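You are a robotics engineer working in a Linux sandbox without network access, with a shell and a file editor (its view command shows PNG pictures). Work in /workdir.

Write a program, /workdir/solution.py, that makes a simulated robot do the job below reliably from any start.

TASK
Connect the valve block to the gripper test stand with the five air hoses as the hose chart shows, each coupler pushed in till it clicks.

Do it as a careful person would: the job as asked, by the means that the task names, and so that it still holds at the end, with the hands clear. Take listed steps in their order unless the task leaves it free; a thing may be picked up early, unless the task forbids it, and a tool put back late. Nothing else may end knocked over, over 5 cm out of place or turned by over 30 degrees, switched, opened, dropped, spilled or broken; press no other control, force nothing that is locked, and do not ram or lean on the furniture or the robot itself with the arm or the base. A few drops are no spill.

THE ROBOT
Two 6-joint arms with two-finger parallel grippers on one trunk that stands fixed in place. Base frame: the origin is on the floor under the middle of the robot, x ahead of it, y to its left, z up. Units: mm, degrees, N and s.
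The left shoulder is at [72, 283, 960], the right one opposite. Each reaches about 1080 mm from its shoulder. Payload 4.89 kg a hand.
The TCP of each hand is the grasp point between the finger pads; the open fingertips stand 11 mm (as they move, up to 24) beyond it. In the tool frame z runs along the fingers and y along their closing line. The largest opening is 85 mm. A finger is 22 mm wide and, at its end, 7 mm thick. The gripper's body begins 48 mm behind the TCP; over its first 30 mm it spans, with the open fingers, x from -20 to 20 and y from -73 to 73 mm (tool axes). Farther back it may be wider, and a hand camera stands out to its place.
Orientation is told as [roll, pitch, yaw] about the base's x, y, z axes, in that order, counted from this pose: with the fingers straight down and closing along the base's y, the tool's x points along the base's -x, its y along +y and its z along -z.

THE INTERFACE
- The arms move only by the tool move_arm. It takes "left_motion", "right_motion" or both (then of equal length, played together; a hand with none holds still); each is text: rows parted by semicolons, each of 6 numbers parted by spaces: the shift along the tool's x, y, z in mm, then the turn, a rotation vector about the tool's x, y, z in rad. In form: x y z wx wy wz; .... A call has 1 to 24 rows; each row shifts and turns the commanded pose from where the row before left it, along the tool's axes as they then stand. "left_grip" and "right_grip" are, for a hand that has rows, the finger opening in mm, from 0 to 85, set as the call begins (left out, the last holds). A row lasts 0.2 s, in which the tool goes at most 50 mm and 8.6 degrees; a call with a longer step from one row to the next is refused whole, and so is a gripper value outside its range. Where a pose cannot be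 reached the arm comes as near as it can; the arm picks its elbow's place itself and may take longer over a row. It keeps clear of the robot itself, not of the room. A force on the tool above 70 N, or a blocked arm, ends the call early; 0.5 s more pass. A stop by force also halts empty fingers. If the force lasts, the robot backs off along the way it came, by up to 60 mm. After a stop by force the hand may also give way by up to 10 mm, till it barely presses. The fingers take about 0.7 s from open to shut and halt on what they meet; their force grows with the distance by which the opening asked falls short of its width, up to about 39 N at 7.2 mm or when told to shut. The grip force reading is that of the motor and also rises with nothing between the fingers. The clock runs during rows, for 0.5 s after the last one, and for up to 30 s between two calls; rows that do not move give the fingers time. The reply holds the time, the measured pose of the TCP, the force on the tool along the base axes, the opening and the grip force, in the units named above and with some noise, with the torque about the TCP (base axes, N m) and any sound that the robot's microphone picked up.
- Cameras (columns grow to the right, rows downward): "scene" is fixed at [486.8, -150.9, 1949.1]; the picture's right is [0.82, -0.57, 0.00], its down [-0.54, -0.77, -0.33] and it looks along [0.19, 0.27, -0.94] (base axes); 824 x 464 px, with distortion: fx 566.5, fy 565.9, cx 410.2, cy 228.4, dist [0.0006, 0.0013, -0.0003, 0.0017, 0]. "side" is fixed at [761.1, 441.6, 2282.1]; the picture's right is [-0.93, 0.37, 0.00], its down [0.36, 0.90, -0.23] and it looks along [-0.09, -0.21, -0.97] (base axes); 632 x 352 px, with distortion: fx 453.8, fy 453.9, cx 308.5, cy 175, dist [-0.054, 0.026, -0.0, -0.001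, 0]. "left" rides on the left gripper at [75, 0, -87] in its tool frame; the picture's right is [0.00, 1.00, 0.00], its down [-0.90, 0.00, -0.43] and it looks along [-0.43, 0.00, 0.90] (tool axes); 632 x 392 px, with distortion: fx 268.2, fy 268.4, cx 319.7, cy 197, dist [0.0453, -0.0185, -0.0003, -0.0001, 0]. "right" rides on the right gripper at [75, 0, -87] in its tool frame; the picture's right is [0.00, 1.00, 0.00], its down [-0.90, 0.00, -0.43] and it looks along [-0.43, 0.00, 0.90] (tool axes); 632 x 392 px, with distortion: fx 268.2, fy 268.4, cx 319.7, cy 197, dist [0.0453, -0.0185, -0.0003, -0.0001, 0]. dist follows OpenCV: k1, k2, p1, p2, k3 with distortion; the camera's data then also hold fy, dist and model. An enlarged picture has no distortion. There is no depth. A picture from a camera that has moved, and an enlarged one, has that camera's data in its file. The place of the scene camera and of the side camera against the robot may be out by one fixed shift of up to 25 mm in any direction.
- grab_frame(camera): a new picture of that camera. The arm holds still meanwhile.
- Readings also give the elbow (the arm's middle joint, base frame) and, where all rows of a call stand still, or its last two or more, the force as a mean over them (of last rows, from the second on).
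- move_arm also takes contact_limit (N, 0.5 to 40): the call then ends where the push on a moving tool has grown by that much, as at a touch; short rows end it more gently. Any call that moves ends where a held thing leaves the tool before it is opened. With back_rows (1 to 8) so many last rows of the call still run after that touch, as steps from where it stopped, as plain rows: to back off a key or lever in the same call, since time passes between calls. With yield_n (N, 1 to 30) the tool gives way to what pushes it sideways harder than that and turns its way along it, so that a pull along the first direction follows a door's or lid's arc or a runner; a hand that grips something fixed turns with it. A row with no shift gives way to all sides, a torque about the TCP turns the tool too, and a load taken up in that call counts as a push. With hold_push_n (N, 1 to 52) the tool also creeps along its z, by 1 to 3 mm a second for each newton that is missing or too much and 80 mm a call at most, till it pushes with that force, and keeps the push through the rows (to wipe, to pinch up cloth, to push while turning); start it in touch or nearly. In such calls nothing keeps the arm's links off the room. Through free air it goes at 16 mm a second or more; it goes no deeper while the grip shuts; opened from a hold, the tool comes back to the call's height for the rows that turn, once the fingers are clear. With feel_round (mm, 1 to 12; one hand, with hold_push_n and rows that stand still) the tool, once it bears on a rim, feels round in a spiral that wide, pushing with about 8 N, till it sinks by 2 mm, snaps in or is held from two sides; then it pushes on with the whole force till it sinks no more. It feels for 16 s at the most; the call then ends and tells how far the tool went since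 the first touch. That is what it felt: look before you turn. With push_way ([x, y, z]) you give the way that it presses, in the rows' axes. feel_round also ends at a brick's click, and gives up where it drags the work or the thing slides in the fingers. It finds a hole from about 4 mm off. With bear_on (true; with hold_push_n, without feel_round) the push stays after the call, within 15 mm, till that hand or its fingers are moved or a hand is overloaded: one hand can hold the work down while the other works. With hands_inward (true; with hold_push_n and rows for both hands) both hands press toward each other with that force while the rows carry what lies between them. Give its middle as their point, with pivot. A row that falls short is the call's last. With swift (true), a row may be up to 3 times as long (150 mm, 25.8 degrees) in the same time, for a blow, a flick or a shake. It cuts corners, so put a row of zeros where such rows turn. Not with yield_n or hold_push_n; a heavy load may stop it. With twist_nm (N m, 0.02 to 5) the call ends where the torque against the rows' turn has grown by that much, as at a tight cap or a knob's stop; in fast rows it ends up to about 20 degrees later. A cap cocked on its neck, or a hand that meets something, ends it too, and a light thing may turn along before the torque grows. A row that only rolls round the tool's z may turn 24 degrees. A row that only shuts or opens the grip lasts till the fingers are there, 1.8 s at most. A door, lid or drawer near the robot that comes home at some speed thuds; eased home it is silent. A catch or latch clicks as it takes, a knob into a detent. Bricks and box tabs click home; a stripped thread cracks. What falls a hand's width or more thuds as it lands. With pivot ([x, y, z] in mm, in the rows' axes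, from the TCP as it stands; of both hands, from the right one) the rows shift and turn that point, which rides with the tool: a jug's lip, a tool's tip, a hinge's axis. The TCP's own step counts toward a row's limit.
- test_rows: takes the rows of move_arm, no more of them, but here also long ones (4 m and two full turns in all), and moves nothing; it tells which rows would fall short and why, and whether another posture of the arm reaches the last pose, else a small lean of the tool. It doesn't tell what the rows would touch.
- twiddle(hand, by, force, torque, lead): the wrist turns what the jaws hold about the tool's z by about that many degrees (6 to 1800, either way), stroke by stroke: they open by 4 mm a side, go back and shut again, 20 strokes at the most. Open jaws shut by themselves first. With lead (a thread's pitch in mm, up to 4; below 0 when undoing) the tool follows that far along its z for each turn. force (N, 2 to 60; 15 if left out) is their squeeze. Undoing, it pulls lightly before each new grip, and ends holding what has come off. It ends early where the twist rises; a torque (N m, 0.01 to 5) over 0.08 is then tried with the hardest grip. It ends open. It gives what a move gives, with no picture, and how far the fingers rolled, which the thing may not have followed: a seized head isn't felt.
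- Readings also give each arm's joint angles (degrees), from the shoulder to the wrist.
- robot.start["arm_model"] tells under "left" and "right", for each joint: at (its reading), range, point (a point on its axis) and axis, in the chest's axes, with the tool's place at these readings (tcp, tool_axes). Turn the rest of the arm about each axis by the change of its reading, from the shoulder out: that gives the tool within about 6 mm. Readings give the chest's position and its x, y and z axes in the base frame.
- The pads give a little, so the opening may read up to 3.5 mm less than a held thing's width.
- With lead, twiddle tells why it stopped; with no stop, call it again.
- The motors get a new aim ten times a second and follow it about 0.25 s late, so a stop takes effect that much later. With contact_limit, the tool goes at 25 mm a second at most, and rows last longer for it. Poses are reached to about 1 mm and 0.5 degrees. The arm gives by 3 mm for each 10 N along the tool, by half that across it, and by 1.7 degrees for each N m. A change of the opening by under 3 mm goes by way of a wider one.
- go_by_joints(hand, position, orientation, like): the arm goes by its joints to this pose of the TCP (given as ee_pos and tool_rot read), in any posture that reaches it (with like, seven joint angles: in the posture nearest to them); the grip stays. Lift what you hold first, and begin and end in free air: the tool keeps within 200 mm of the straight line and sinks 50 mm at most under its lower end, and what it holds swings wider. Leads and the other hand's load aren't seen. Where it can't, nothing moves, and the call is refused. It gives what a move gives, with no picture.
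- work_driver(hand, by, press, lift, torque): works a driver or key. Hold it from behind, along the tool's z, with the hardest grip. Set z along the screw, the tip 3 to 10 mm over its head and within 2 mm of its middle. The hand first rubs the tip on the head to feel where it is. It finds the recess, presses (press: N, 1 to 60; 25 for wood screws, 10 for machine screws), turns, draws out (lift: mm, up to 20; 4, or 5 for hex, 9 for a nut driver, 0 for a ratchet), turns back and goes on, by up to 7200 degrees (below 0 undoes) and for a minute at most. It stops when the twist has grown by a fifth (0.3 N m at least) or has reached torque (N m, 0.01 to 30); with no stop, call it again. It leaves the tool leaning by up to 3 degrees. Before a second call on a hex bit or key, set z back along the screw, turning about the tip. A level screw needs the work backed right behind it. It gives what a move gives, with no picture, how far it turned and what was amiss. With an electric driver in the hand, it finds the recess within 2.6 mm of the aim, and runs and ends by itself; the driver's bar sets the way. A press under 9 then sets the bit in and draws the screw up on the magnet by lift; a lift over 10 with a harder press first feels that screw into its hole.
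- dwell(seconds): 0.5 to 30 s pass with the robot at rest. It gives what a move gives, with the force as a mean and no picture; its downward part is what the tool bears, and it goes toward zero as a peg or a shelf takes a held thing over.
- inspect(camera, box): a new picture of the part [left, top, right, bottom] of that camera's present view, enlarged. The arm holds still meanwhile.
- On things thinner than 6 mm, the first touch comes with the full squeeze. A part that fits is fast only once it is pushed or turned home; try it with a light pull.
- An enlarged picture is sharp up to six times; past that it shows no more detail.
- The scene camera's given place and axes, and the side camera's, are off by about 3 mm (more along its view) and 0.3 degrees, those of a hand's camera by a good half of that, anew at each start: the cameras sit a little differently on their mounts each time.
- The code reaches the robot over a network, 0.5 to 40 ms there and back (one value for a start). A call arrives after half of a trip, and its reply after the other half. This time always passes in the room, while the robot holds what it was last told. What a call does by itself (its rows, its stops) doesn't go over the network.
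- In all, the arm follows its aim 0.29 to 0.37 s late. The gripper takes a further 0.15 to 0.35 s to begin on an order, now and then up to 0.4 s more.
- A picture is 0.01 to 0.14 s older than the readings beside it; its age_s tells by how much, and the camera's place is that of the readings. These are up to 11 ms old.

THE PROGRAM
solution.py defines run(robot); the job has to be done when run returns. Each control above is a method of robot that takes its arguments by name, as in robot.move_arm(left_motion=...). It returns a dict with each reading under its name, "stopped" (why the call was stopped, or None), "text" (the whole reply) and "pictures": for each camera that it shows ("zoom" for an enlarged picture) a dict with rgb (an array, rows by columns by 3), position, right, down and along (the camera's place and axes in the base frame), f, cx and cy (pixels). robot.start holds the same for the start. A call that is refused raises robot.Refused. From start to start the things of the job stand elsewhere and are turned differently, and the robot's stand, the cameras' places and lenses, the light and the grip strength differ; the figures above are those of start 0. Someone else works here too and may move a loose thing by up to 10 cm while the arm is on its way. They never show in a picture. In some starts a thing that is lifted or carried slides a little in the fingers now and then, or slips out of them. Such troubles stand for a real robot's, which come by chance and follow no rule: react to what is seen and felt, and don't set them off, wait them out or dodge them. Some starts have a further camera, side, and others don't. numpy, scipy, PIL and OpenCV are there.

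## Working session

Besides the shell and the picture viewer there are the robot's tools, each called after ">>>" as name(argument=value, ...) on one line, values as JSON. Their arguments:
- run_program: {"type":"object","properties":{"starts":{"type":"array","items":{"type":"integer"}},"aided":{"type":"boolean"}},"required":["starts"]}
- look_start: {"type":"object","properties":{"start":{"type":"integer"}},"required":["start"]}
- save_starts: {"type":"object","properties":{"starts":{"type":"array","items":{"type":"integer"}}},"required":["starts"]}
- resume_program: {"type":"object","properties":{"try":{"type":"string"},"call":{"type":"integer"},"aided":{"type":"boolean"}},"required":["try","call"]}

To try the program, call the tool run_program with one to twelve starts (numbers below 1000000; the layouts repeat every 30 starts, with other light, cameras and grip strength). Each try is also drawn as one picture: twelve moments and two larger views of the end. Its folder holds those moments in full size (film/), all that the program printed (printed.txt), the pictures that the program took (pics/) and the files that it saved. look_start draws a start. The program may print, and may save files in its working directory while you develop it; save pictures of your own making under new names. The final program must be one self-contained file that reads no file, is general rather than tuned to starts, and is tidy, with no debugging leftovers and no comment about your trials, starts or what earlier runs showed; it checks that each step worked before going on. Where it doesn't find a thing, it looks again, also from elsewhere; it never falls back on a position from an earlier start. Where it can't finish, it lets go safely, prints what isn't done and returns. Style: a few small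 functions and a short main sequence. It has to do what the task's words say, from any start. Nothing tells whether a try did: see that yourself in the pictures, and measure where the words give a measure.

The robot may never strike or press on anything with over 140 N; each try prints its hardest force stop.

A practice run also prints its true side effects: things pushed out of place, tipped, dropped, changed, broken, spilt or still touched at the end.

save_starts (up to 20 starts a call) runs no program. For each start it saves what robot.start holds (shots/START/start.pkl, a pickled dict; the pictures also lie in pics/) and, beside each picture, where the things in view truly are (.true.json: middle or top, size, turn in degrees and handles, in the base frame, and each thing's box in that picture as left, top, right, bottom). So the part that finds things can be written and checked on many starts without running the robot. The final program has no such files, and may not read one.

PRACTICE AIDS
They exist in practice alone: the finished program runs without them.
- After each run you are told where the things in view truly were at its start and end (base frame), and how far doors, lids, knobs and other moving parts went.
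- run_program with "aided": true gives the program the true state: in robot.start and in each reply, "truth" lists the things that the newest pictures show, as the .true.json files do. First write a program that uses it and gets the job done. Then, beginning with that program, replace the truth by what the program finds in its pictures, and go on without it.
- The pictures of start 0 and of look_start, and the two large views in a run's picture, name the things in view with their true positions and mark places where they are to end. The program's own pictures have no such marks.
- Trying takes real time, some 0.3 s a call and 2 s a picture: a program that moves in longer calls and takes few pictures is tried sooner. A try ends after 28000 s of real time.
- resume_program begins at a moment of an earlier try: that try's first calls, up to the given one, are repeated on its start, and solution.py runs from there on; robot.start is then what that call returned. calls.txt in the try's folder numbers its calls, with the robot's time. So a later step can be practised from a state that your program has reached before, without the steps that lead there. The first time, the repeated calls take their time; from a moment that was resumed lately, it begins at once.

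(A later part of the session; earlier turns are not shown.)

```bash
cd /workdir && ls && wc -l src/*.py && cat mk.sh build.sh && cat src/10_head.py src/15_arm.py
```

```text
build.sh
dev
mk.sh
pics
runs
shots
solution.py
src
start0
v
  168 src/10_head.py
  134 src/15_arm.py
   92 src/20_rig.py
  166 src/30_table.py
   86 src/35_chart.py
  315 src/50_plan.py
  298 src/60_work.py
   16 src/80_main.py
 1275 total
#!/bin/bash
# development build: sources + logging + a main
cd /workdir; cat src/[0-8]*.py > dev/sol.py; cat src/[0-8]*.py dev/log.py "$@" > solution.py
#!/bin/bash
cd /workdir; cat src/[0-9]*.py > ${1:-solution.py}
"""Connects the valve block to the gripper test stand with five air hoses.

Lengths are in mm, angles in degrees, places in the robot's base frame.  All
looking is done with the hand cameras.
"""
import collections
import contextlib
import copy
import itertools
from dataclasses import dataclass, replace

import cv2
import numpy as np
from PIL import Image, ImageDraw, ImageFont
from scipy import ndimage, optimize
from scipy.spatial.transform import Rotation

AHEAD, LEFT, UP = np.eye(3)
# The hoses' colours, as shares of the brightness of a white surface next to them.
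SHADES = {"red": (0.82, 0.3, 0.29), "yellow": (1.0, 0.86, 0.33), "green": (0.33, 0.65, 0.43),
          "blue": (0.31, 0.47, 0.77), "black": (0.29, 0.29, 0.29)}
COLOURS = tuple(SHADES)
VALVE, STAND = 0, 1
BLOCK_NAMES = {VALVE: "valve block", STAND: "test stand"}
LABELS = {VALVE: ("1", "2", "3", "4", "5"), STAND: ("OPEN", "SHUT", "LIFT", "VAC", "BLOW")}

PORT_PITCH, PORT_HEIGHT = 40.0, 50.0
# A coupler along its axis, counted from the middle of its hexagonal body.
PIN_TIP, COLLAR_FRONT, BODY_HALF, RELIEF_END = 26.0, 16.0, 12.0, -20.0
AXIS_HEIGHT, HOSE_RADIUS, HOSE_LENGTH = 6.0, 2.0, 440.0


class Trouble(Exception):
    """A step did not work out."""


def unit(v):
    return v / np.linalg.norm(v, axis=-1, keepdims=True)


def heading(yaw):
    angle = np.radians(yaw)
    return np.stack([np.cos(angle), np.sin(angle), 0 * angle], -1)


def bearing(v):
    return np.degrees(np.arctan2(v[..., 1], v[..., 0]))


def wrap(angle):
    return (angle + 180.0) % 360.0 - 180.0


def frame(yaw=0.0, pitch=0.0, roll=0.0):
    """Axes of a thing that heads along yaw, is rolled about that way and has its nose up by pitch."""
    angles = np.stack(np.broadcast_arrays(yaw, roll, np.negative(pitch)), -1)
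    return Rotation.from_euler("ZXY", angles, degrees=True).as_matrix()


def tool(yaw=0.0, pitch=0.0, roll=0.0):
    """Tool axes: fingers down, their tips swung by pitch toward the heading."""
    return frame(yaw, pitch, roll) * [-1.0, 1.0, -1.0]


def pose_at(place, offset=(0, 0, 0), yaw=0.0, pitch=0.0, roll=0.0):
    """The pose (x, y, z, yaw, pitch, roll) that brings the tool's point offset to place."""
    return np.r_[place - tool(yaw, pitch, roll) @ offset, yaw, pitch, roll]


def shifted(pose, by):
    return pose + np.r_[by, 0, 0, 0]


def track(poses, pace=45.0, turn=8.0):
    """The way through poses in even steps of at most pace and turn."""
    steps = [poses[0]]
    for a, b in zip(poses, poses[1:]):
        count = max(np.linalg.norm((b - a)[:3]) / pace, np.abs(b - a)[3:].sum() / turn)
        steps.extend(np.linspace(a, b, int(count) + 2)[1:])
    return np.array(steps)


@dataclass
class Box:
    """An upright box: bounds low and high in a frame at origin that is turned by yaw."""
    origin: np.ndarray
    yaw: float
    low: tuple
    high: tuple

    def corners(self):
        return self.origin + np.array(list(itertools.product(*zip(self.low, self.high)))) @ frame(self.yaw).T

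    def distance(self, points):
        local = (points - self.origin) @ frame(self.yaw)
        out = np.maximum(np.array(self.low) - local, local - np.array(self.high))
        return np.linalg.norm(np.maximum(out, 0), axis=-1) + np.minimum(out.max(-1), 0)


class View:
    """A white-balanced picture with the geometry of its camera."""

    def __init__(self, picture):
        rgb = picture["rgb"].astype(np.float32)
        grey = rgb.mean(2)
        bright = rgb[(grey >= np.median(grey)) & (rgb.max(2) < 254)]
        cast = np.median(bright / (bright.mean(1, keepdims=True) + 1), axis=0) if len(bright) else np.ones(3)
        self.rgb = (rgb / cast).astype(np.float32)
        self.position = np.array(picture["position"], float)
        self.axes = np.array([picture["right"], picture["down"], picture["along"]], float)
        self.focal = np.array([picture["f"], picture.get("fy", picture["f"])])
        self.centre = np.array([picture["cx"], picture["cy"]])
        self.dist = np.array(picture.get("dist", np.zeros(5)), float)
        self.hidden = np.zeros(grey.shape, np.uint8)

    def remounted(self, error):
        """This view with the camera shifted and turned by error, both in its own axes."""
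        view = copy.copy(self)
        view.position = self.position + error[:3] @ self.axes
        view.axes = Rotation.from_rotvec(error[3:], degrees=True).as_matrix() @ self.axes
        return view

    def project(self, points):
        local = (np.asarray(points, float) - self.position) @ self.axes.T
        x, y = (local[..., i] / np.maximum(local[..., 2], 1.0) for i in (0, 1))
        k1, k2, p1, p2, k3 = self.dist
        r2 = np.minimum(x * x + y * y, 3.0)
        gain = 1 + r2 * (k1 + r2 * (k2 + r2 * k3))
        u = x * gain + 2 * p1 * x * y + p2 * (r2 + 2 * x * x)
        v = y * gain + 2 * p2 * x * y + p1 * (r2 + 2 * y * y)
        return np.stack([u, v], -1) * self.focal + self.centre

    def rays(self, pixels):
        flat = (np.asarray(pixels, float).reshape(-1, 1, 2) - self.centre) / self.focal
        flat = cv2.undistortPoints(flat, np.eye(3), self.dist).reshape(-1, 2)
        return unit(np.c_[flat, np.ones(len(flat))] @ self.axes)

    def hide(self, corners, margin=2):
        """Marks the pixels that a convex thing covers."""
        hull = cv2.convexHull(np.clip(self.project(corners), -5000, 5000).round().astype(np.int32))
        cv2.fillConvexPoly(self.hidden, hull, 1)
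        cv2.polylines(self.hidden, [hull], True, 1, 2 * margin)

    def sample(self, points, image=None, outside=0):
        """The picture's (or image's) values at a two-dimensional array of places."""
        uv = self.project(points).astype(np.float32)
        return cv2.remap(self.rgb if image is None else image, uv[..., 0], uv[..., 1],
                         cv2.INTER_LINEAR, borderValue=outside)

    def sees(self, points):
        return self.sample(points, 255 * self.hidden, 255) == 0


def grid(origin, row_way, rows, column_way, columns):
    """Places origin + row * row_way + column * column_way."""
    return origin + np.multiply.outer(rows, row_way)[:, None] + np.multiply.outer(columns, column_way)[None]


def peaks(score, size, floor):
    """Row and column of the local maxima above floor, the highest first."""
    found = np.argwhere((score == ndimage.maximum_filter(score, size)) & (score > floor))
    return found[np.argsort(-score[tuple(found.T)])]


def brassiness(rgb):
    return np.minimum(0.85 * rgb[..., 0], rgb[..., 1]) - rgb[..., 2]


# ---------------------------------------------------------------- the arms

FINGERTIP, PAD_HALF = 24.0, 11.0
CAMERA, CAMERA_WAY = np.array([75.0, 0, -87]), np.array([-0.43, 0, 0.9])
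WRIST_BACK, WRIST_LINK, WRIST_SIDE, UPPER_ARM, FOREARM = 242.0, 100.0, 134.0, 425.0, 392.0
# Balls (x, y, z, radius) in tool axes that cover the nearly shut gripper, its camera and the flange.
HAND = np.array([(x, side * y, z, r) for side in (-1, 1) for y, z, r, half in
                 [(16, 20, 4, 7), (20, 12, 7, 4), (20, 0, 7, 4), (22, -14, 10, 8), (34, -30, 12, 8),
                  (45, -46, 12, 8), (54, -62, 12, 8), (40, -80, 16, 6)] for x in (-half, half)]
                + [(0, 0, z, 42) for z in (-115, -150, -195, -WRIST_BACK)] + [(75, 0, -92, 28), (-40, 0, -115, 25)])


class Arm:
    """One arm: its moves, its readings and the room that it takes up."""

    def __init__(self, robot, name):
        self.robot, self.name, self.side = robot, name, 1 if name == "left" else -1
        self.base = np.add(robot.start["chest position"], robot.start["arm_model"][name]["point"][0])
        self.home = np.r_[self.base + (290, -90 * self.side, 320), 0, 0, 0]
        self.pose, self.mount, self.heard = self.home, np.zeros(6), set()
        self.read(robot.start)
        self.aim = self.pose

    def read(self, reply):
        turn = Rotation.from_euler("xyz", reply[f"{self.name}_tool_rot"], degrees=True)
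        yaw, roll, dip = turn.as_euler("ZXY", degrees=True)
        self.pose = np.r_[reply[f"{self.name}_ee_pos"], self.pose[3] + wrap(yaw - self.pose[3]), -dip, roll]
        self.width, self.force = reply[f"{self.name}_gripper_width"], np.array(reply[f"{self.name}_ft_force"])
        self.heard |= {sound for sound in ("snap", "pop") if sound in reply["text"].partition("heard:")[2]}

    def place_of(self, offset):
        return self.pose[:3] + np.asarray(offset) @ tool(*self.pose[3:]).T

    def call(self, control, **arguments):
        try:
            return getattr(self.robot, control)(**arguments)
        except self.robot.Refused as reason:
            raise Trouble(f"the robot refused: {reason}") from reason

    def play(self, rows, grip=None, **options):
        """One call; tells whether it was cut short."""
        if grip is not None:
            options[f"{self.name}_grip"] = grip
        options[f"{self.name}_motion"] = ";".join(" ".join(f"{v:.5f}" for v in row) for row in rows)
        reply = self.call("move_arm", **options)
        self.read(reply)
        cut_short = bool(reply["stopped"]) or "now the measured one" in reply["text"]
        if cut_short:
            self.aim = self.pose
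        return cut_short

    def move(self, *poses, pace=45.0, rest=1, **options):
        """Moves through poses; tells whether it was stopped on the way.

        The next move starts from the measured place but from the turn that was asked for,
        because correcting the wrist's small errors only makes new ones.
        """
        steps = track([self.aim, *poses], pace)
        axes = tool(*steps[:, 3:].T)
        shifts = np.einsum("nij,ni->nj", axes[:-1], np.diff(steps[:, :3], axis=0))
        turns = Rotation.from_matrix(axes[:-1].transpose(0, 2, 1) @ axes[1:]).as_rotvec()
        rows = np.r_[np.c_[shifts, turns], np.zeros((rest, 6))]
        if any(self.play(part, **options) for part in np.array_split(rows, (len(rows) + 23) // 24)):
            return True
        turned_as_asked = np.abs(self.pose - steps[-1])[3:].max() < 1
        self.aim = np.r_[self.pose[:3], (steps[-1] if turned_as_asked else self.pose)[3:]]
        return False

    def go(self, *poses, **options):
        """A move through free air that has to arrive."""
        if self.move(*poses, **options) or np.linalg.norm((self.pose - poses[-1])[:3]) > 25:
            raise Trouble(f"the {self.name} hand did not arrive")

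    def bring(self, offset, place, tolerance):
        """Shifts the hand through free air till its point offset is at place."""
        for _ in range(4):
            miss = place - self.place_of(offset)
            if np.abs(miss).max() > tolerance:
                self.go(shifted(self.aim, miss), pace=20)

    def grip(self, opening):
        self.play(np.zeros((1, 6)), grip=opening)

    def look(self, box=None):
        """A picture from this hand, or an enlarged part of it, with the fingers marked as hidden."""
        if box is None:
            view = View(self.call("grab_frame", camera=self.name)["pictures"][self.name])
        else:
            view = View(self.call("inspect", camera=self.name, box=list(box))["pictures"]["zoom"])
        view = view.remounted(self.mount)
        gap, tip = self.width / 2 - 2, np.interp(self.width, (0, 40, 85), (25, 23, 12))
        pad, links = [(12, gap + 12, tip), (12, gap + 20, tip - 38)], [(18, gap + 28, tip - 36), (22, 76, -52)]
        for side, part in itertools.product((-1, 1), (pad, links)):
            view.hide(self.place_of([(x, side * y, z) for half, outer, z in part
                                     for x in (-half, half) for y in (gap, outer)]))
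        return view

    def clearance(self, poses, boxes):
        """For each pose the least gap between the arm and the boxes, or the limits of its reach."""
        axes = tool(*poses[:, 3:].T)
        wrist = poses[:, :3] - WRIST_BACK * axes[..., 2]
        out = wrist - self.base
        swing = bearing(out) + self.side * np.degrees(np.arcsin(WRIST_SIDE / np.hypot(*out[:, :2].T).clip(140)))
        outward = self.side * heading(swing + 90)
        inner = wrist - WRIST_LINK * self.side * unit(np.cross(axes[..., 2], outward))
        outer = inner + WRIST_SIDE * outward
        span = np.linalg.norm(outer - self.base, axis=1, keepdims=True)
        line = (outer - self.base) / span
        along = (span ** 2 + UPPER_ARM ** 2 - FOREARM ** 2) / (2 * span)
        rise = np.sqrt(np.maximum(UPPER_ARM ** 2 - along ** 2, 0))
        elbow = self.base + along * line + rise * self.side * np.cross(line, outward)
        links = [(inner + wrist) / 2, inner, (inner + outer) / 2, outer + 22 * outward,
                 *np.linspace(outer, elbow, 8)]
        balls = np.concatenate([poses[:, None, :3] + HAND[:, :3] @ axes.transpose(0, 2, 1), np.stack(links, 1)], 1)
        radii = np.r_[HAND[:, 3], [44] * len(links)]
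        spare = np.minimum(UPPER_ARM + FOREARM - 10 - span[:, 0], 2 * (172 - np.abs(poses[:, 3] - swing)))
        return np.min([(box.distance(balls) - radii).min(1) for box in boxes] + [spare.clip(-5)], axis=0)

    def can_follow(self, poses, boxes, gap=1.0):
        return self.clearance(track(poses, pace=15), boxes).min() > gap

    def nearest(self, pose, boxes):
        """The pose, drawn back toward the robot as far as it takes to be free and well within reach."""
        poses = np.array([shifted(pose, back * np.array([-1, 0, -0.3])) for back in range(0, 150, 5)])
        return next(itertools.compress(poses, self.clearance(poses, boxes) > 10), poses[-1])

    def route(self, start, goal, boxes):
        """The poses of a free way through the air, straight or drawn back on the way; None if there is none."""
        back = [np.r_[self.home[0] + 100, pose[1], self.home[2] - 70, pose[3:]] for pose in (start, goal)]
        ways = [[goal], [back[0], goal], [back[1], goal], [*back, goal], [self.home, goal]]
        most = max(self.clearance(np.array([start, goal]), boxes).min() - 2, -10)
        return next((way for gap in (15, 4) for way in ways if self.can_follow([start, *way], boxes, min(gap, most))), None)
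```

```bash
cd /workdir && cat src/20_rig.py src/30_table.py
```

```text
# ---------------------------------------------------------------- the two blocks

MOUNT_PLAY = np.array([10.0, 10.0, 13.0, 0.8, 0.8, 0.8])


@dataclass
class Block:
    """A row of five ports: the middle one's place, and the heading into the ports."""
    middle: np.ndarray
    yaw: float

    @property
    def left(self):
        return heading(self.yaw + 90)

    def port(self, index):
        """Ports count from 0 at the left."""
        return self.middle + np.multiply.outer((2 - np.asarray(index)) * PORT_PITCH, self.left)

    def boxes(self):
        """The body, what is mounted on top of it, and its feet."""
        return [Box(self.middle, self.yaw, (0, -104, -PORT_HEIGHT), (78, 104, 34)),
                Box(self.middle, self.yaw, (6, -95, 34), (75, 95, 64)),
                Box(self.middle, self.yaw, (18, -130, -PORT_HEIGHT), (52, 130, 8 - PORT_HEIGHT))]


def fit_block(block, sightings):
    """The block whose ports best match sightings: (view, port index, pixel)."""
    def misses(q):
        trial = Block(q[:3], q[3])
        return np.concatenate([view.project(trial.port(i)) - pixel for view, i, pixel in sightings])

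    fit = optimize.least_squares(misses, [*block.middle, block.yaw], loss="soft_l1", f_scale=0.5)
    return Block(fit.x[:3], fit.x[3])


def fit_mount(blocks, sightings):
    """A hand camera's mounting error and the blocks, fitted together to each block's sightings."""
    def unpack(q):
        return q[:6], [Block(part[:3], part[3]) for part in q[6:].reshape(-1, 4)]

    def misses(q):
        error, trial = unpack(q)
        return np.concatenate([error / MOUNT_PLAY] + [view.remounted(error).project(block.port(i)) - pixel
                                                      for block, seen in zip(trial, sightings)
                                                      for view, i, pixel in seen])

    start = np.r_[np.zeros(6), np.ravel([[*block.middle, block.yaw] for block in blocks])]
    return unpack(optimize.least_squares(misses, start, loss="soft_l1", f_scale=0.5).x)


def find_rows(view, size):
    """Level rows of five evenly spaced brass spots of about that size in pixels."""
    brass = np.maximum(brassiness(view.rgb), 0) / np.median(view.rgb)
    blob = cv2.GaussianBlur(brass, (0, 0), size / 2) - cv2.GaussianBlur(brass, (0, 0), size)
    spots = peaks(blob, 2 * size - 1, 0.008)[:60, ::-1].astype(float)
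    rays = view.rays(spots)
    below = -rays[:, 2] > 0.1
    spots, level = spots[below], rays[below] / -rays[below, 2:]
    for a, b in itertools.permutations(level, 2):
        yaw, drop = bearing(a - b) - 90, 4 * PORT_PITCH / np.linalg.norm(a - b)
        if abs(yaw) < 25 and 80 < drop < 400:
            block = Block(view.position + drop * (a + b) / 2, yaw)
            gaps = np.linalg.norm(view.project(block.port(range(5)))[:, None] - spots, axis=2)
            if gaps.min(1).max() < size / 2:
                yield fit_block(block, [(view, i, spots[j]) for i, j in enumerate(gaps.argmin(1))])


def find_blocks(view):
    """The valve block and the stand: two rows of brass rings side by side, or None."""
    rows = [row for size in (6, 9, 13) for row in find_rows(view, size) if len(sight_rings(view, row)) > 3]
    pairs = [(a, b) for a, b in itertools.permutations(rows, 2)
             if abs(a.middle[2] - b.middle[2]) < 15 and 200 < a.middle[1] - b.middle[1] < 400]
    return min(pairs, key=lambda pair: abs(pair[0].middle[2] - pair[1].middle[2]), default=None)


def sight_rings(view, block, step=0.25, reach=8.0):
    """Sightings of the block's free ports, each found by matching a ring on the face."""
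    span = np.arange(-12, 12.01, step)
    ring = cv2.GaussianBlur((abs(np.hypot(*np.meshgrid(span, span)) - 5.9) < 2.8).astype(np.float32), (0, 0), 2)
    wide, sightings = np.arange(-12 - reach, 12.01 + reach, step), []
    for i in range(5):
        places = grid(block.port(i), UP, wide, block.left, wide)
        match = cv2.matchTemplate(brassiness(view.sample(places)), ring, cv2.TM_CCOEFF_NORMED)
        top = np.maximum(match - match.max() + 0.03, 0)
        up, left = np.array(ndimage.center_of_mass(top)) * step - reach
        place = block.port(i) + up * UP + left * block.left
        if match.max() > 0.6 and view.sees(grid(place, UP, span[::8], block.left, span[::8])).all():
            sightings.append((view, i, view.project(place)))
    return sightings


# ---------------------------------------------------------------- the table and what lies on it

LAMP_BOX, LAMP_HANDLE, WALL_GAP, HEADROOM = (200.0, 268.0), (60.0, 315.0), 90.0, 560.0
DISC = cv2.getStructuringElement(cv2.MORPH_ELLIPSE, (23, 23))


@dataclass
class Bench:
    """The table's height, the limits of its free top, and the fixed things round it."""
    height: float
    front: float
    back: float
    right: float
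    left: float
    boxes: list

    def margin(self, places):
        """How far places lie inside the limits."""
        x, y = places[..., 0], places[..., 1]
        return np.minimum(np.minimum(x - self.front, self.back - x), np.minimum(y - self.right, self.left - y))


def first_drop(profile, least=0.18):
    """The index at which a profile of log brightness first drops sharply, else its length."""
    drop = profile[:-8] - profile[8:]
    found = np.flatnonzero((drop > least) & (drop == ndimage.maximum_filter(drop, 7)))
    return found[0] + 4 if len(found) else len(profile)


def find_bench(view, valve, stand):
    """Follows the bright table top outward from the blocks, to its edges and to the lamp box."""
    foot = (valve.middle + stand.middle) / 2 - PORT_HEIGHT * UP
    places = grid(foot, -AHEAD, np.arange(450.0), LEFT, np.arange(-600.0, 601))
    plain = cv2.morphologyEx(view.sample(places)[..., 2], cv2.MORPH_CLOSE, np.ones((19, 19)))
    light = np.log(cv2.GaussianBlur(plain, (0, 0), 1.5) + 5)
    across = np.median(light[20:220], axis=0)
    left, right = first_drop(across[850:]) + 250, first_drop(across[350::-1]) + 250
    depth = first_drop(np.median(light[200:, 450:750], axis=1)) + 200
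    boxes = [Box(foot, 0, (-depth, -right - LAMP_BOX[0], 0), (150, -right, LAMP_BOX[1])),
             Box(foot, 0, (-depth, -right - LAMP_BOX[0], 0), (150, -right - LAMP_HANDLE[0], LAMP_HANDLE[1])),
             Box(foot, 0, (-1000, left + WALL_GAP, 0), (1000, 2000, 2000)),
             Box(foot, 0, (135, -2000, 0), (1000, 2000, 2000)),
             Box(foot, 0, (-70, -2000, HEADROOM), (1000, -115, 2000))]
    return Bench(foot[2], foot[0] - depth, foot[0] + 120, foot[1] - right, foot[1] + left, boxes)


def relative_shades(rgb, seen):
    """The colours as shares of those of the bare table round about; white where nothing is seen."""
    dimmest = cv2.GaussianBlur(rgb.min(2), (0, 0), 1) * seen
    bare = seen & (dimmest > 0.85 * cv2.morphologyEx(dimmest, cv2.MORPH_CLOSE, DISC))
    weight = bare.astype(np.float32)
    table = cv2.GaussianBlur(rgb * weight[..., None], (0, 0), 6) + 1e-4 * np.median(rgb[seen], axis=0)
    shades = rgb * (cv2.GaussianBlur(weight, (0, 0), 6) + 1e-4)[..., None] / table
    return np.where(seen[..., None], np.minimum(shades, 1.15), 1).astype(np.float32)


def name_colours(shades):
    """For each shade the index of the hose colour that it is most like."""
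    def tint(rgb):
        return rgb - rgb.mean(-1, keepdims=True)

    match = tint(shades) @ unit(tint(np.array(list(SHADES.values()))[:-1])).T
    return np.where(match.max(-1) > 0.02 + 0.11 * shades.mean(-1), match.argmax(-1), COLOURS.index("black"))


class Map:
    """What lies at a height over the table, between the corners low and high, from above at a pixel a mm."""

    def __init__(self, views, bench, low, high, height=AXIS_HEIGHT):
        self.origin = np.array([low[0], low[1], bench.height + height])
        self.places = grid(self.origin, AHEAD, np.arange(high[0] - low[0]), LEFT, np.arange(high[1] - low[1]))
        self.shades = np.ones(self.places.shape, np.float32)
        self.seen = np.zeros(self.places.shape[:2], bool)
        for view in views:
            seen = view.sees(self.places) & (bench.margin(self.places) > 6)
            if seen.any():
                fresh = seen & ~self.seen
                self.shades[fresh] = relative_shades(view.sample(self.places), seen)[fresh]
                self.seen |= seen
        smooth = cv2.GaussianBlur(self.shades, (0, 0), 0.7)
        names = name_colours(smooth)
        palest = np.where(names == COLOURS.index("black"), 0.72, 0.82)
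        cover = np.clip((palest - smooth.min(2)) / 0.25, 0, 1).astype(np.float32)
        self.layers = {colour: cover * (names == i) for i, colour in enumerate(COLOURS)}

    def at(self, image, places):
        """The image's values at a two-dimensional array of places."""
        index = (places - self.origin).astype(np.float32)
        return cv2.remap(image, index[..., 1], index[..., 0], cv2.INTER_LINEAR, borderMode=cv2.BORDER_REPLICATE)

    def patch(self, image, place, yaw, along, across):
        """The image round place, its rows running along the heading yaw."""
        return self.at(image, grid(place, heading(yaw), along, heading(yaw + 90), across))

    def fit_coupler(self, colour, place, yaws, reach, front=32):
        """The likeness, middle and heading of the coupler that, up to front, best matches within reach of place."""
        along, across = np.arange(-32.0 - reach, front + 1 + reach), np.arange(-11.0 - reach, 12 + reach)
        model, fits = coupler_picture(colour)[:33 + front], []
        for yaw in yaws:
            match = cv2.matchTemplate(self.patch(self.shades, place, yaw, along, across), model, cv2.TM_CCOEFF_NORMED)
            ahead, aside = np.array(np.unravel_index(match.argmax(), match.shape)) - reach
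            fits.append((match.max(), place + ahead * heading(yaw) + aside * heading(yaw + 90), yaw))
        return max(fits, key=lambda fit: fit[0])

    def couplers(self, colour):
        """Middle and heading of the couplers of a colour, the surest first."""
        bulk, fits = cv2.GaussianBlur(self.layers[colour], (0, 0), 4), []
        for row, column in peaks(bulk, 15, 0.55)[:8]:
            _, place, yaw = self.fit_coupler(colour, self.places[row, column], range(-180, 180, 10), 9)
            fits.append(self.fit_coupler(colour, place, yaw + np.arange(-8, 9), 2))
        found, solid = [], self.layers[colour] * (1 - self.shades.min(2))
        for likeness, place, yaw in sorted(fits, key=lambda fit: -fit[0]):
            body = self.patch(solid, place, yaw, np.arange(-9.0, 10), np.arange(-4.0, 5))
            if likeness > 0.6 and body.mean() > 0.45 and all(np.linalg.norm(place - p) > 12 for p, _ in found):
                found.append((place, wrap(yaw)))
        return found

    def fit_hose(self, colour, place, yaw, reach=10):
        """How well a straight piece of hose fits near place, and its middle and heading."""
        fits, dark = [], self.layers[colour] * (1 - self.shades.min(2))
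        for turn in range(-24, 25, 3):
            strip = self.patch(dark, place, yaw + turn, np.arange(-14.0, 15), np.arange(-reach - 1.0, reach + 2))
            profile = np.convolve(strip.mean(0), np.ones(3) / 3, "valid")
            fits.append((profile.max(), place + (profile.argmax() - reach) * heading(yaw + turn + 90), yaw + turn))
        return max(fits, key=lambda fit: fit[0])

    def finger_room(self, colour, place, yaw, on_hose):
        """How far to both sides of a hose or a coupler's middle at place nothing else lies."""
        along, across = np.mgrid[-20:23, -30:31]
        body = (not on_hose) & (np.abs(along) <= COLLAR_FRONT + 2)
        own_shape = np.abs(across) <= np.where(body, 8, 3 if on_hose else 6)
        others = [self.patch(layer, place, yaw, along[:, 0], across[0]) * ((name != colour) | (np.abs(across) > 11))
                  for name, layer in self.layers.items()]
        gaps = (np.abs(across) + 1.5 * np.maximum(np.abs(along) - PAD_HALF - 3, 0))[(sum(others) > 0.7) & ~own_shape]
        return np.sort(gaps)[7] if len(gaps) > 7 else 30.0

    def room(self, ignored=None):
        """For each pixel the distance to the nearest thing, but for those of an ignored colour."""
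        things = sum(layer for colour, layer in self.layers.items() if colour != ignored) > 0.7
        things = cv2.morphologyEx(things.astype(np.uint8), cv2.MORPH_OPEN, np.ones((2, 2)))
        return ndimage.distance_transform_edt(self.seen & (things == 0)).astype(np.float32)

    def trace(self, colour, place, yaw, step=5.0):
        """Places along the hose that leaves place at the heading yaw, as far as it can be followed."""
        layer, points, lost = cv2.GaussianBlur(self.layers[colour], (0, 0), 1.2), [place], 0
        turns = np.arange(-30.0, 31, 3)
        while lost < 6 and len(points) * step < HOSE_LENGTH:
            rays = points[-1] + np.multiply.outer(np.arange(2.0, 16, 2), heading(yaw + turns))
            support = self.at(layer, rays).mean(0) - 1e-3 * np.abs(turns)
            lost = lost + 1 if support.max() < 0.1 else 0
            yaw += 0 if lost else turns[support.argmax()]
            points.append(points[-1] + step * heading(yaw))
        return np.array(points[:len(points) - lost])


def coupler_picture(colour):
    """How a coupler looks from above, its pin toward the last row."""
    picture = np.ones((65, 23, 3), np.float32)
    along, across = np.mgrid[-32:33, -11:12]
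    for first, last, half, shade in [(-32, RELIEF_END, HOSE_RADIUS, SHADES[colour]), (RELIEF_END, 0, 3.5, 0.2),
                                     (0, PIN_TIP - 1, 2.5, 0.55), (0, COLLAR_FRONT, 5, (0.7, 0.6, 0.38)),
                                     (-BODY_HALF, BODY_HALF, 6.5, SHADES[colour])]:
        picture[(along >= first) & (along <= last) & (np.abs(across) <= half)] = shade
    return cv2.GaussianBlur(picture, (0, 0), 1.2)
```

```bash
cd /workdir && cat src/50_plan.py
```

```text
# ---------------------------------------------------------------- planning

OPENING, HOSE_OPENING, GRIP_BEHIND = 22.0, 14.0, 2.0
HOVER, CARRY, SIGHTING, FINGER_WAY = 120.0, 64.0, 55.0, 18.0
# How the hand may stand to what it grips: pitch, roll and skew, the handiest first.
PLUG_STANCES = [(pitch, roll, 0) for roll in (0, 5, -5) for pitch in (6, 14)]
UPRIGHT_STANCES = [(pitch, 0, flip) for pitch in (0, 10, -10, 20, 30) for flip in (0, 180, -180)]
SHIFT_STANCES = UPRIGHT_STANCES + list(itertools.product((0, 14, -14), (9, -9), (0, 180, -180)))
HOSE_STANCES = UPRIGHT_STANCES + [(pitch, 0, flip + skew) for pitch in (20, 30, 40) for skew in (25, -25, 45, -45)
                                  for flip in (0, 180, -180)]


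@dataclass(eq=False)
class End:
    """An end of a hose: the block that it is meant for, its coupler's pose, and places along the hose."""
    colour: str
    block: int
    middle: np.ndarray
    yaw: float
    hose: np.ndarray = None
    in_sight: bool = True

    @property
    def key(self):
        return self.colour, self.block

    @property
    def side(self):
        """The sign of y on the side of its partner that this end belongs on."""
        return 1 if self.block == VALVE else -1

    @property
    def tail(self):
        return self.middle + RELIEF_END * heading(self.yaw)

    def box(self):
        return Box(self.middle, self.yaw, (RELIEF_END, -7, -AXIS_HEIGHT), (COLLAR_FRONT, 7, AXIS_HEIGHT))


@dataclass
class Grasp:
    """A grip on an end at place, which lies so far behind the coupler's middle and heads along yaw."""
    arm: Arm
    end: End
    place: np.ndarray
    yaw: float
    behind: float
    pitch: float = 0.0
    roll: float = 0.0
    skew: float = 0.0

    @property
    def on_hose(self):
        return self.behind > BODY_HALF

    @property
    def opening(self):
        return HOSE_OPENING if self.on_hose and self.skew % 180 == 0 else OPENING

    @property
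    def room_needed(self):
        return self.opening / 2 + 7 + PAD_HALF * abs(np.sin(np.radians(self.skew)))

    def pose(self):
        """The hand's pose with its fingertips on the table; a hose is gripped with their lowest corners."""
        upward = tool(0, self.pitch, self.roll)[2]
        height, corner = (HOSE_RADIUS, (PAD_HALF - 2) * np.sign(self.pitch)) if self.on_hose else (AXIS_HEIGHT, 0)
        lowest = np.abs(upward) @ (PAD_HALF, self.opening / 2 + 7, FINGERTIP)
        offset = (corner, 0, (height - lowest - upward[0] * corner) / upward[2])
        return pose_at(self.place + (height - AXIS_HEIGHT) * UP, offset, self.yaw + self.skew, self.pitch, self.roll)

    def at(self, middle, yaw):
        """The same grip with the coupler lying elsewhere."""
        return replace(self, place=middle - self.behind * heading(yaw), yaw=yaw)

    def tip(self, pose):
        """Where the pin's tip is in tool axes, if the fingers shut at pose."""
        tip = (self.place + (PIN_TIP + self.behind) * heading(self.yaw) - pose[:3]) @ tool(*pose[3:])
        return tip * (1, 0, 1)

    def finger_room(self, table):
        middle = self.place if self.on_hose else self.place + self.behind * heading(self.yaw)
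        return table.finger_room(self.end.colour, middle, self.yaw, self.on_hose)


@dataclass
class Move:
    """A grasp, the same grip where it is to be let go (with none, it goes into its port), and how high it travels."""
    grasp: Grasp
    release: Grasp = None
    height: float = CARRY


def wound(yaw, block):
    """A coupler's heading, counted so that turning it back to zero puts no loop into its hose."""
    return wrap(yaw - 60) + 60 if block == VALVE else wrap(yaw + 60) - 60


def hose_curve(a, b):
    """A guess at the places along a hose between the ends a and b."""
    t, handles = np.linspace(0, 1, 45)[:, None], np.arange(20.0, 330, 15)[:, None, None]
    curves = ((1 - t) ** 3 * a.tail + 3 * t * (1 - t) ** 2 * (a.tail - handles * heading(a.yaw))
              + t ** 3 * b.tail + 3 * t ** 2 * (1 - t) * (b.tail - handles * heading(b.yaw)))
    lengths = np.linalg.norm(np.diff(curves, axis=1), axis=2).sum(1)
    return curves[np.abs(lengths - HOSE_LENGTH).argmin()]


def gap_to(curve, places):
    return np.linalg.norm(places[..., None, :2] - curve[:, :2], axis=-1).min(-1)


def drag(moved, other):
    """How far a loose end is pulled along when the other end of its hose is put at moved."""
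    away = moved.tail - other.tail
    return np.maximum(np.linalg.norm(away, axis=-1) + 0.75 * np.abs(wrap(moved.yaw - bearing(away))) - 400, 0)


class Planner:
    """Knows what is plugged in and what lies where, and chooses the next move."""

    def __init__(self, arms, blocks, bench, ports):
        self.arms, self.blocks, self.bench, self.ports = arms, blocks, bench, ports
        self.plugged, self.ends, self.table = set(), [], None
        self.shifts, self.misses, self.failed_grips = collections.Counter(), collections.Counter(), []

    def seat(self, colour, block):
        """That end as it sits in its port."""
        port, yaw = self.blocks[block].port(self.ports[colour, block]), self.blocks[block].yaw
        return End(colour, block, port - COLLAR_FRONT * heading(yaw), yaw)

    def partner(self, end):
        key = (end.colour, 1 - end.block)
        return next((other for other in self.ends if other.key == key), self.seat(*key))

    def fixtures(self):
        return [box for block in self.blocks for box in block.boxes()]

    def obstacles(self, arm, *ignored):
        """What this arm has to keep clear of, but for some loose ends."""
        idle = [Box(other.home[:3], 0, (-150, -100, -30), (60, 100, 400)) for other in self.arms if other is not arm]
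        ends = [self.seat(*key) for key in self.plugged] + [e for e in self.ends if e.in_sight and e not in ignored]
        return self.bench.boxes + self.fixtures() + idle + [end.box() for end in ends]

    # What the arms can do

    def can_reach(self, grasp):
        pose = grasp.pose()
        poses = np.array([shifted(pose, height * UP) for height in (0, 30, 60, 90, HOVER)])
        return grasp.arm.clearance(poses, self.obstacles(grasp.arm, grasp.end)).min() > 2

    def within_reach(self, end, middles, yaws):
        """For each of these ways that the coupler might lie, whether an arm could get at it."""
        poses = np.c_[middles + (FINGERTIP - AXIS_HEIGHT) * UP, yaws, np.tile(PLUG_STANCES[0][:2], (len(yaws), 1))]
        gaps = [[arm.clearance(shifted(poses, height * UP), self.obstacles(arm, end)) for height in (0, HOVER)]
                for arm in self.arms]
        return np.min(gaps, axis=1).max(0) > 5

    def grasps_at(self, end, site, stances):
        """The grips at a site (place, yaw, behind) that the fingers and an arm have room for."""
        if self.bench.margin(site[0]) > 15 and all(np.linalg.norm(site[0] - place) > 15 for place in self.failed_grips):
            room = Grasp(self.arms[0], end, *site).finger_room(self.table)
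            for stance, arm in itertools.product(stances, self.arms):
                grasp = Grasp(arm, end, *site, *stance)
                if room > grasp.room_needed + 1.5 and self.can_reach(grasp):
                    yield grasp

    def coupler_grasps(self, end, stances):
        if end.in_sight:
            yield from self.grasps_at(end, (end.middle - GRIP_BEHIND * heading(end.yaw), end.yaw, GRIP_BEHIND), stances)

    def hose_grasps(self, end):
        hose = end.hose
        for i in range(4, min(len(hose) - 3, 50), 2):
            site = hose[i], end.yaw + wrap(bearing(hose[i - 2] - hose[i + 2]) - end.yaw), 5.0 * i - RELIEF_END
            yield from itertools.islice(self.grasps_at(end, site, HOSE_STANCES), 3)

    def lift(self, grasp):
        """The poses that take a gripped coupler up and away from the blocks."""
        pose = shifted(grasp.pose(), CARRY * UP)
        clear = min(block.middle[0] for block in self.blocks) - SIGHTING - PIN_TIP
        return [grasp.pose(), pose, np.r_[min(pose[0], clear), pose[1:]]]

    def approach(self, grasp, tip):
        """The poses in front of the port, far and near, with the pin's tip at that place in the hand."""
        seat = self.seat(*grasp.end.key)
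        inward = heading(seat.yaw)
        port = seat.middle + COLLAR_FRONT * inward
        places = (port - SIGHTING * inward + (CARRY + AXIS_HEIGHT - PORT_HEIGHT) * UP, port - 5 * inward)
        for roll in (0, 7, -7, 14, -14):
            poses = [pose_at(place, tip, seat.yaw, grasp.pitch, roll) for place in places]
            if grasp.arm.can_follow([*poses, shifted(poses[-1], 12 * inward)], self.obstacles(grasp.arm, grasp.end), 0):
                return poses
        return None

    def delivery(self, move):
        """The poses from the grasp to the release."""
        up = [shifted(move.grasp.pose(), move.height * UP)] if move.grasp.on_hose else self.lift(move.grasp)
        return [*up, shifted(move.release.pose(), move.height * UP), move.release.pose()]

    def can_deliver(self, move):
        arm, way = move.grasp.arm, [*self.delivery(move), shifted(move.release.pose(), HOVER * UP)]
        return arm.can_follow(way, self.obstacles(arm, *(self.ends if move.grasp.on_hose else [move.grasp.end])))

    # The three kinds of move

    def plug_move(self, end):
        """A move that takes the end straight into its port, or None."""
        for grasp in self.coupler_grasps(end, PLUG_STANCES):
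            poses = self.approach(grasp, grasp.tip(grasp.pose()))
            if poses and grasp.arm.can_follow([*self.lift(grasp), poses[0]], self.obstacles(grasp.arm, end)):
                return Move(grasp)
        return None

    def covered_by(self, moved):
        """The other hoses' loose couplers that its hose would come to lie on, with the end at moved."""
        curve = hose_curve(moved, self.partner(moved))
        return [end for end in self.ends if end.colour != moved.colour and gap_to(curve, end.middle) < 32]

    def spots(self, end, avoid):
        """Free places to lay the end down at, clear of the curves in avoid if possible, the best first."""
        other, seat = self.partner(end), self.seat(*end.key)
        places = np.tile(self.table.places[::15, ::15].reshape(-1, 3), (2, 1))
        room = np.tile(self.table.room(end.colour)[::15, ::15].ravel(), 2)
        span, away = np.linalg.norm(places - other.middle, axis=1), wound(bearing(places - other.middle), end.block)
        share = np.maximum(np.minimum(span / 370, 1), np.repeat((0.0, 1.0), len(places) // 2))
        spot = replace(end, middle=places, yaw=share * np.clip(away, -110, 110))
        cost = (0.3 * np.linalg.norm(places - seat.middle, axis=1) + 0.15 * np.linalg.norm(places - end.middle, axis=1)
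                + 6 * np.maximum(50 - room, 0) + 3 * drag(spot, other) + 0.3 * np.abs(spot.yaw)
                + 8 * np.maximum(50 - gap_to(avoid, places), 0))
        free = ((room > 24) & (self.bench.margin(places) > 50) & (places[:, 0] < seat.middle[0] - 55)
                & (span > 60) & (np.linalg.norm(places - end.middle, axis=1) > 35))
        if other.key in self.plugged:
            free &= span < 350
        else:
            other_seat = self.seat(*other.key)
            cost += 3 * np.maximum(end.side * (other_seat.middle - places)[:, 1] + 40, 0) + 2 * drag(other_seat, spot)
            free &= end.side * (places - other.middle)[:, 1] > 25
        free[free] = self.within_reach(end, places[free], spot.yaw[free])
        rated = []
        for i in np.flatnonzero(free)[np.argsort(cost[free])][:80]:
            moved = replace(end, middle=places[i], yaw=spot.yaw[i])
            overhang = max(-self.bench.margin(hose_curve(moved, other)).min(), 0)
            rated.append((cost[i] + 150 * len(self.covered_by(moved)) + 2 * overhang, moved))
        return [moved for _, moved in sorted(rated, key=lambda pair: pair[0])]

    def shift_move(self, end, keep_clear):
        """A move that lays the coupler down where no hose will cover it and from where it reaches its port, or None."""
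        grasps = list(itertools.islice(self.coupler_grasps(end, SHIFT_STANCES), 6))
        pending = {other.colour for other in self.ends} - {end.colour}
        arcs = [hose_curve(self.seat(colour, VALVE), self.seat(colour, STAND)) for colour in pending]
        spots = self.spots(end, np.concatenate([keep_clear, *arcs])) if grasps else []
        moves = (Move(grasp, grasp.at(spot.middle, spot.yaw)) for spot in spots for grasp in grasps)
        return next(filter(self.can_deliver, moves), None)

    def pulls(self, end):
        """Ways to draw the end back by its hose: the cost, the move, and the coupler's middle and heading after it.

        The fingers stay just over the table where nothing is in their way, and else go over the other hoses.
        """
        other, room = self.partner(end), self.table.room(end.colour)
        for grasp, turn, length in itertools.product(self.hose_grasps(end), range(-75, 76, 25), range(45, 260, 25)):
            yaw = grasp.yaw + turn
            place, drawn = grasp.place - length * heading(yaw), int((length + RELIEF_END) / 5)
            middle, heads = place + grasp.behind * heading(yaw), yaw
            if length < grasp.behind:
                middle, heads = end.hose[drawn], bearing(end.hose[drawn - 2] - end.hose[drawn + 2])
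            *on_the_way, at_last = self.table.at(room, np.array([[*np.linspace(grasp.place, place, 20)[2:], middle]]))[0]
            slack = HOSE_LENGTH + BODY_HALF - grasp.behind - np.linalg.norm(place - other.tail)
            if on_the_way[-1] > FINGER_WAY and self.bench.margin(place) > 20 and (slack > 50 or other.key not in self.plugged):
                low = min(on_the_way) > FINGER_WAY
                cost = (0.3 * grasp.behind + 0.2 * (length + abs(turn)) + abs(grasp.pitch) - 4 * min(at_last, 34)
                        - 0.5 * min(slack, 0) - 50 * low)
                yield cost, Move(grasp, replace(grasp, place=place, yaw=yaw), 8 if low else 50), middle, heads

    def pull_move(self, end):
        """A move that draws a coupler which cannot be gripped into the open by its hose, or None."""
        options = list(self.pulls(end))
        if not options:
            return None
        costs, moves, middles, yaws = zip(*options)
        costs = costs - 120 * self.within_reach(end, np.array(middles), yaws)
        return next(filter(self.can_deliver, (moves[i] for i in np.argsort(costs))), None)

    # Choosing

    def make_way(self, end, keep_clear=np.zeros((1, 3))):
        return self.shift_move(end, keep_clear) or self.pull_move(end)

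    def too_far(self, end):
        """Whether taking this end to its port would drag its loose partner far along."""
        other = self.partner(end)
        return other.key not in self.plugged and drag(self.seat(*end.key), other) > 45

    def advance(self, end):
        """The next move toward plugging this end in, or None if its partner has to go first."""
        seat, other = self.seat(*end.key), self.partner(end)
        if other.key not in self.plugged and end.side * (other.middle - seat.middle)[1] > 20:
            return None
        move = None if self.too_far(end) and self.shifts[end.key] < 2 else self.plug_move(end)
        if move is None:
            return self.make_way(end)
        curve = hose_curve(seat, other)
        clearing = (self.make_way(covered, curve) for covered in self.covered_by(seat) if self.shifts[covered.key] < 2)
        return next(filter(None, clearing), move)

    def effort(self, end):
        """Short, unhindered ways come first, and hoses that are half done."""
        seat, hemmed_in = self.seat(*end.key), next(self.coupler_grasps(end, SHIFT_STANCES), None) is None
        return (np.linalg.norm(end.middle - seat.middle) + 120 * len(self.covered_by(seat)) + 200 * hemmed_in
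                + 250 * self.too_far(end) + 60 * self.misses[end.key] - 100 * (self.partner(end).key in self.plugged))

    def choose(self):
        return next(filter(None, map(self.advance, sorted(self.ends, key=self.effort))), None)
```

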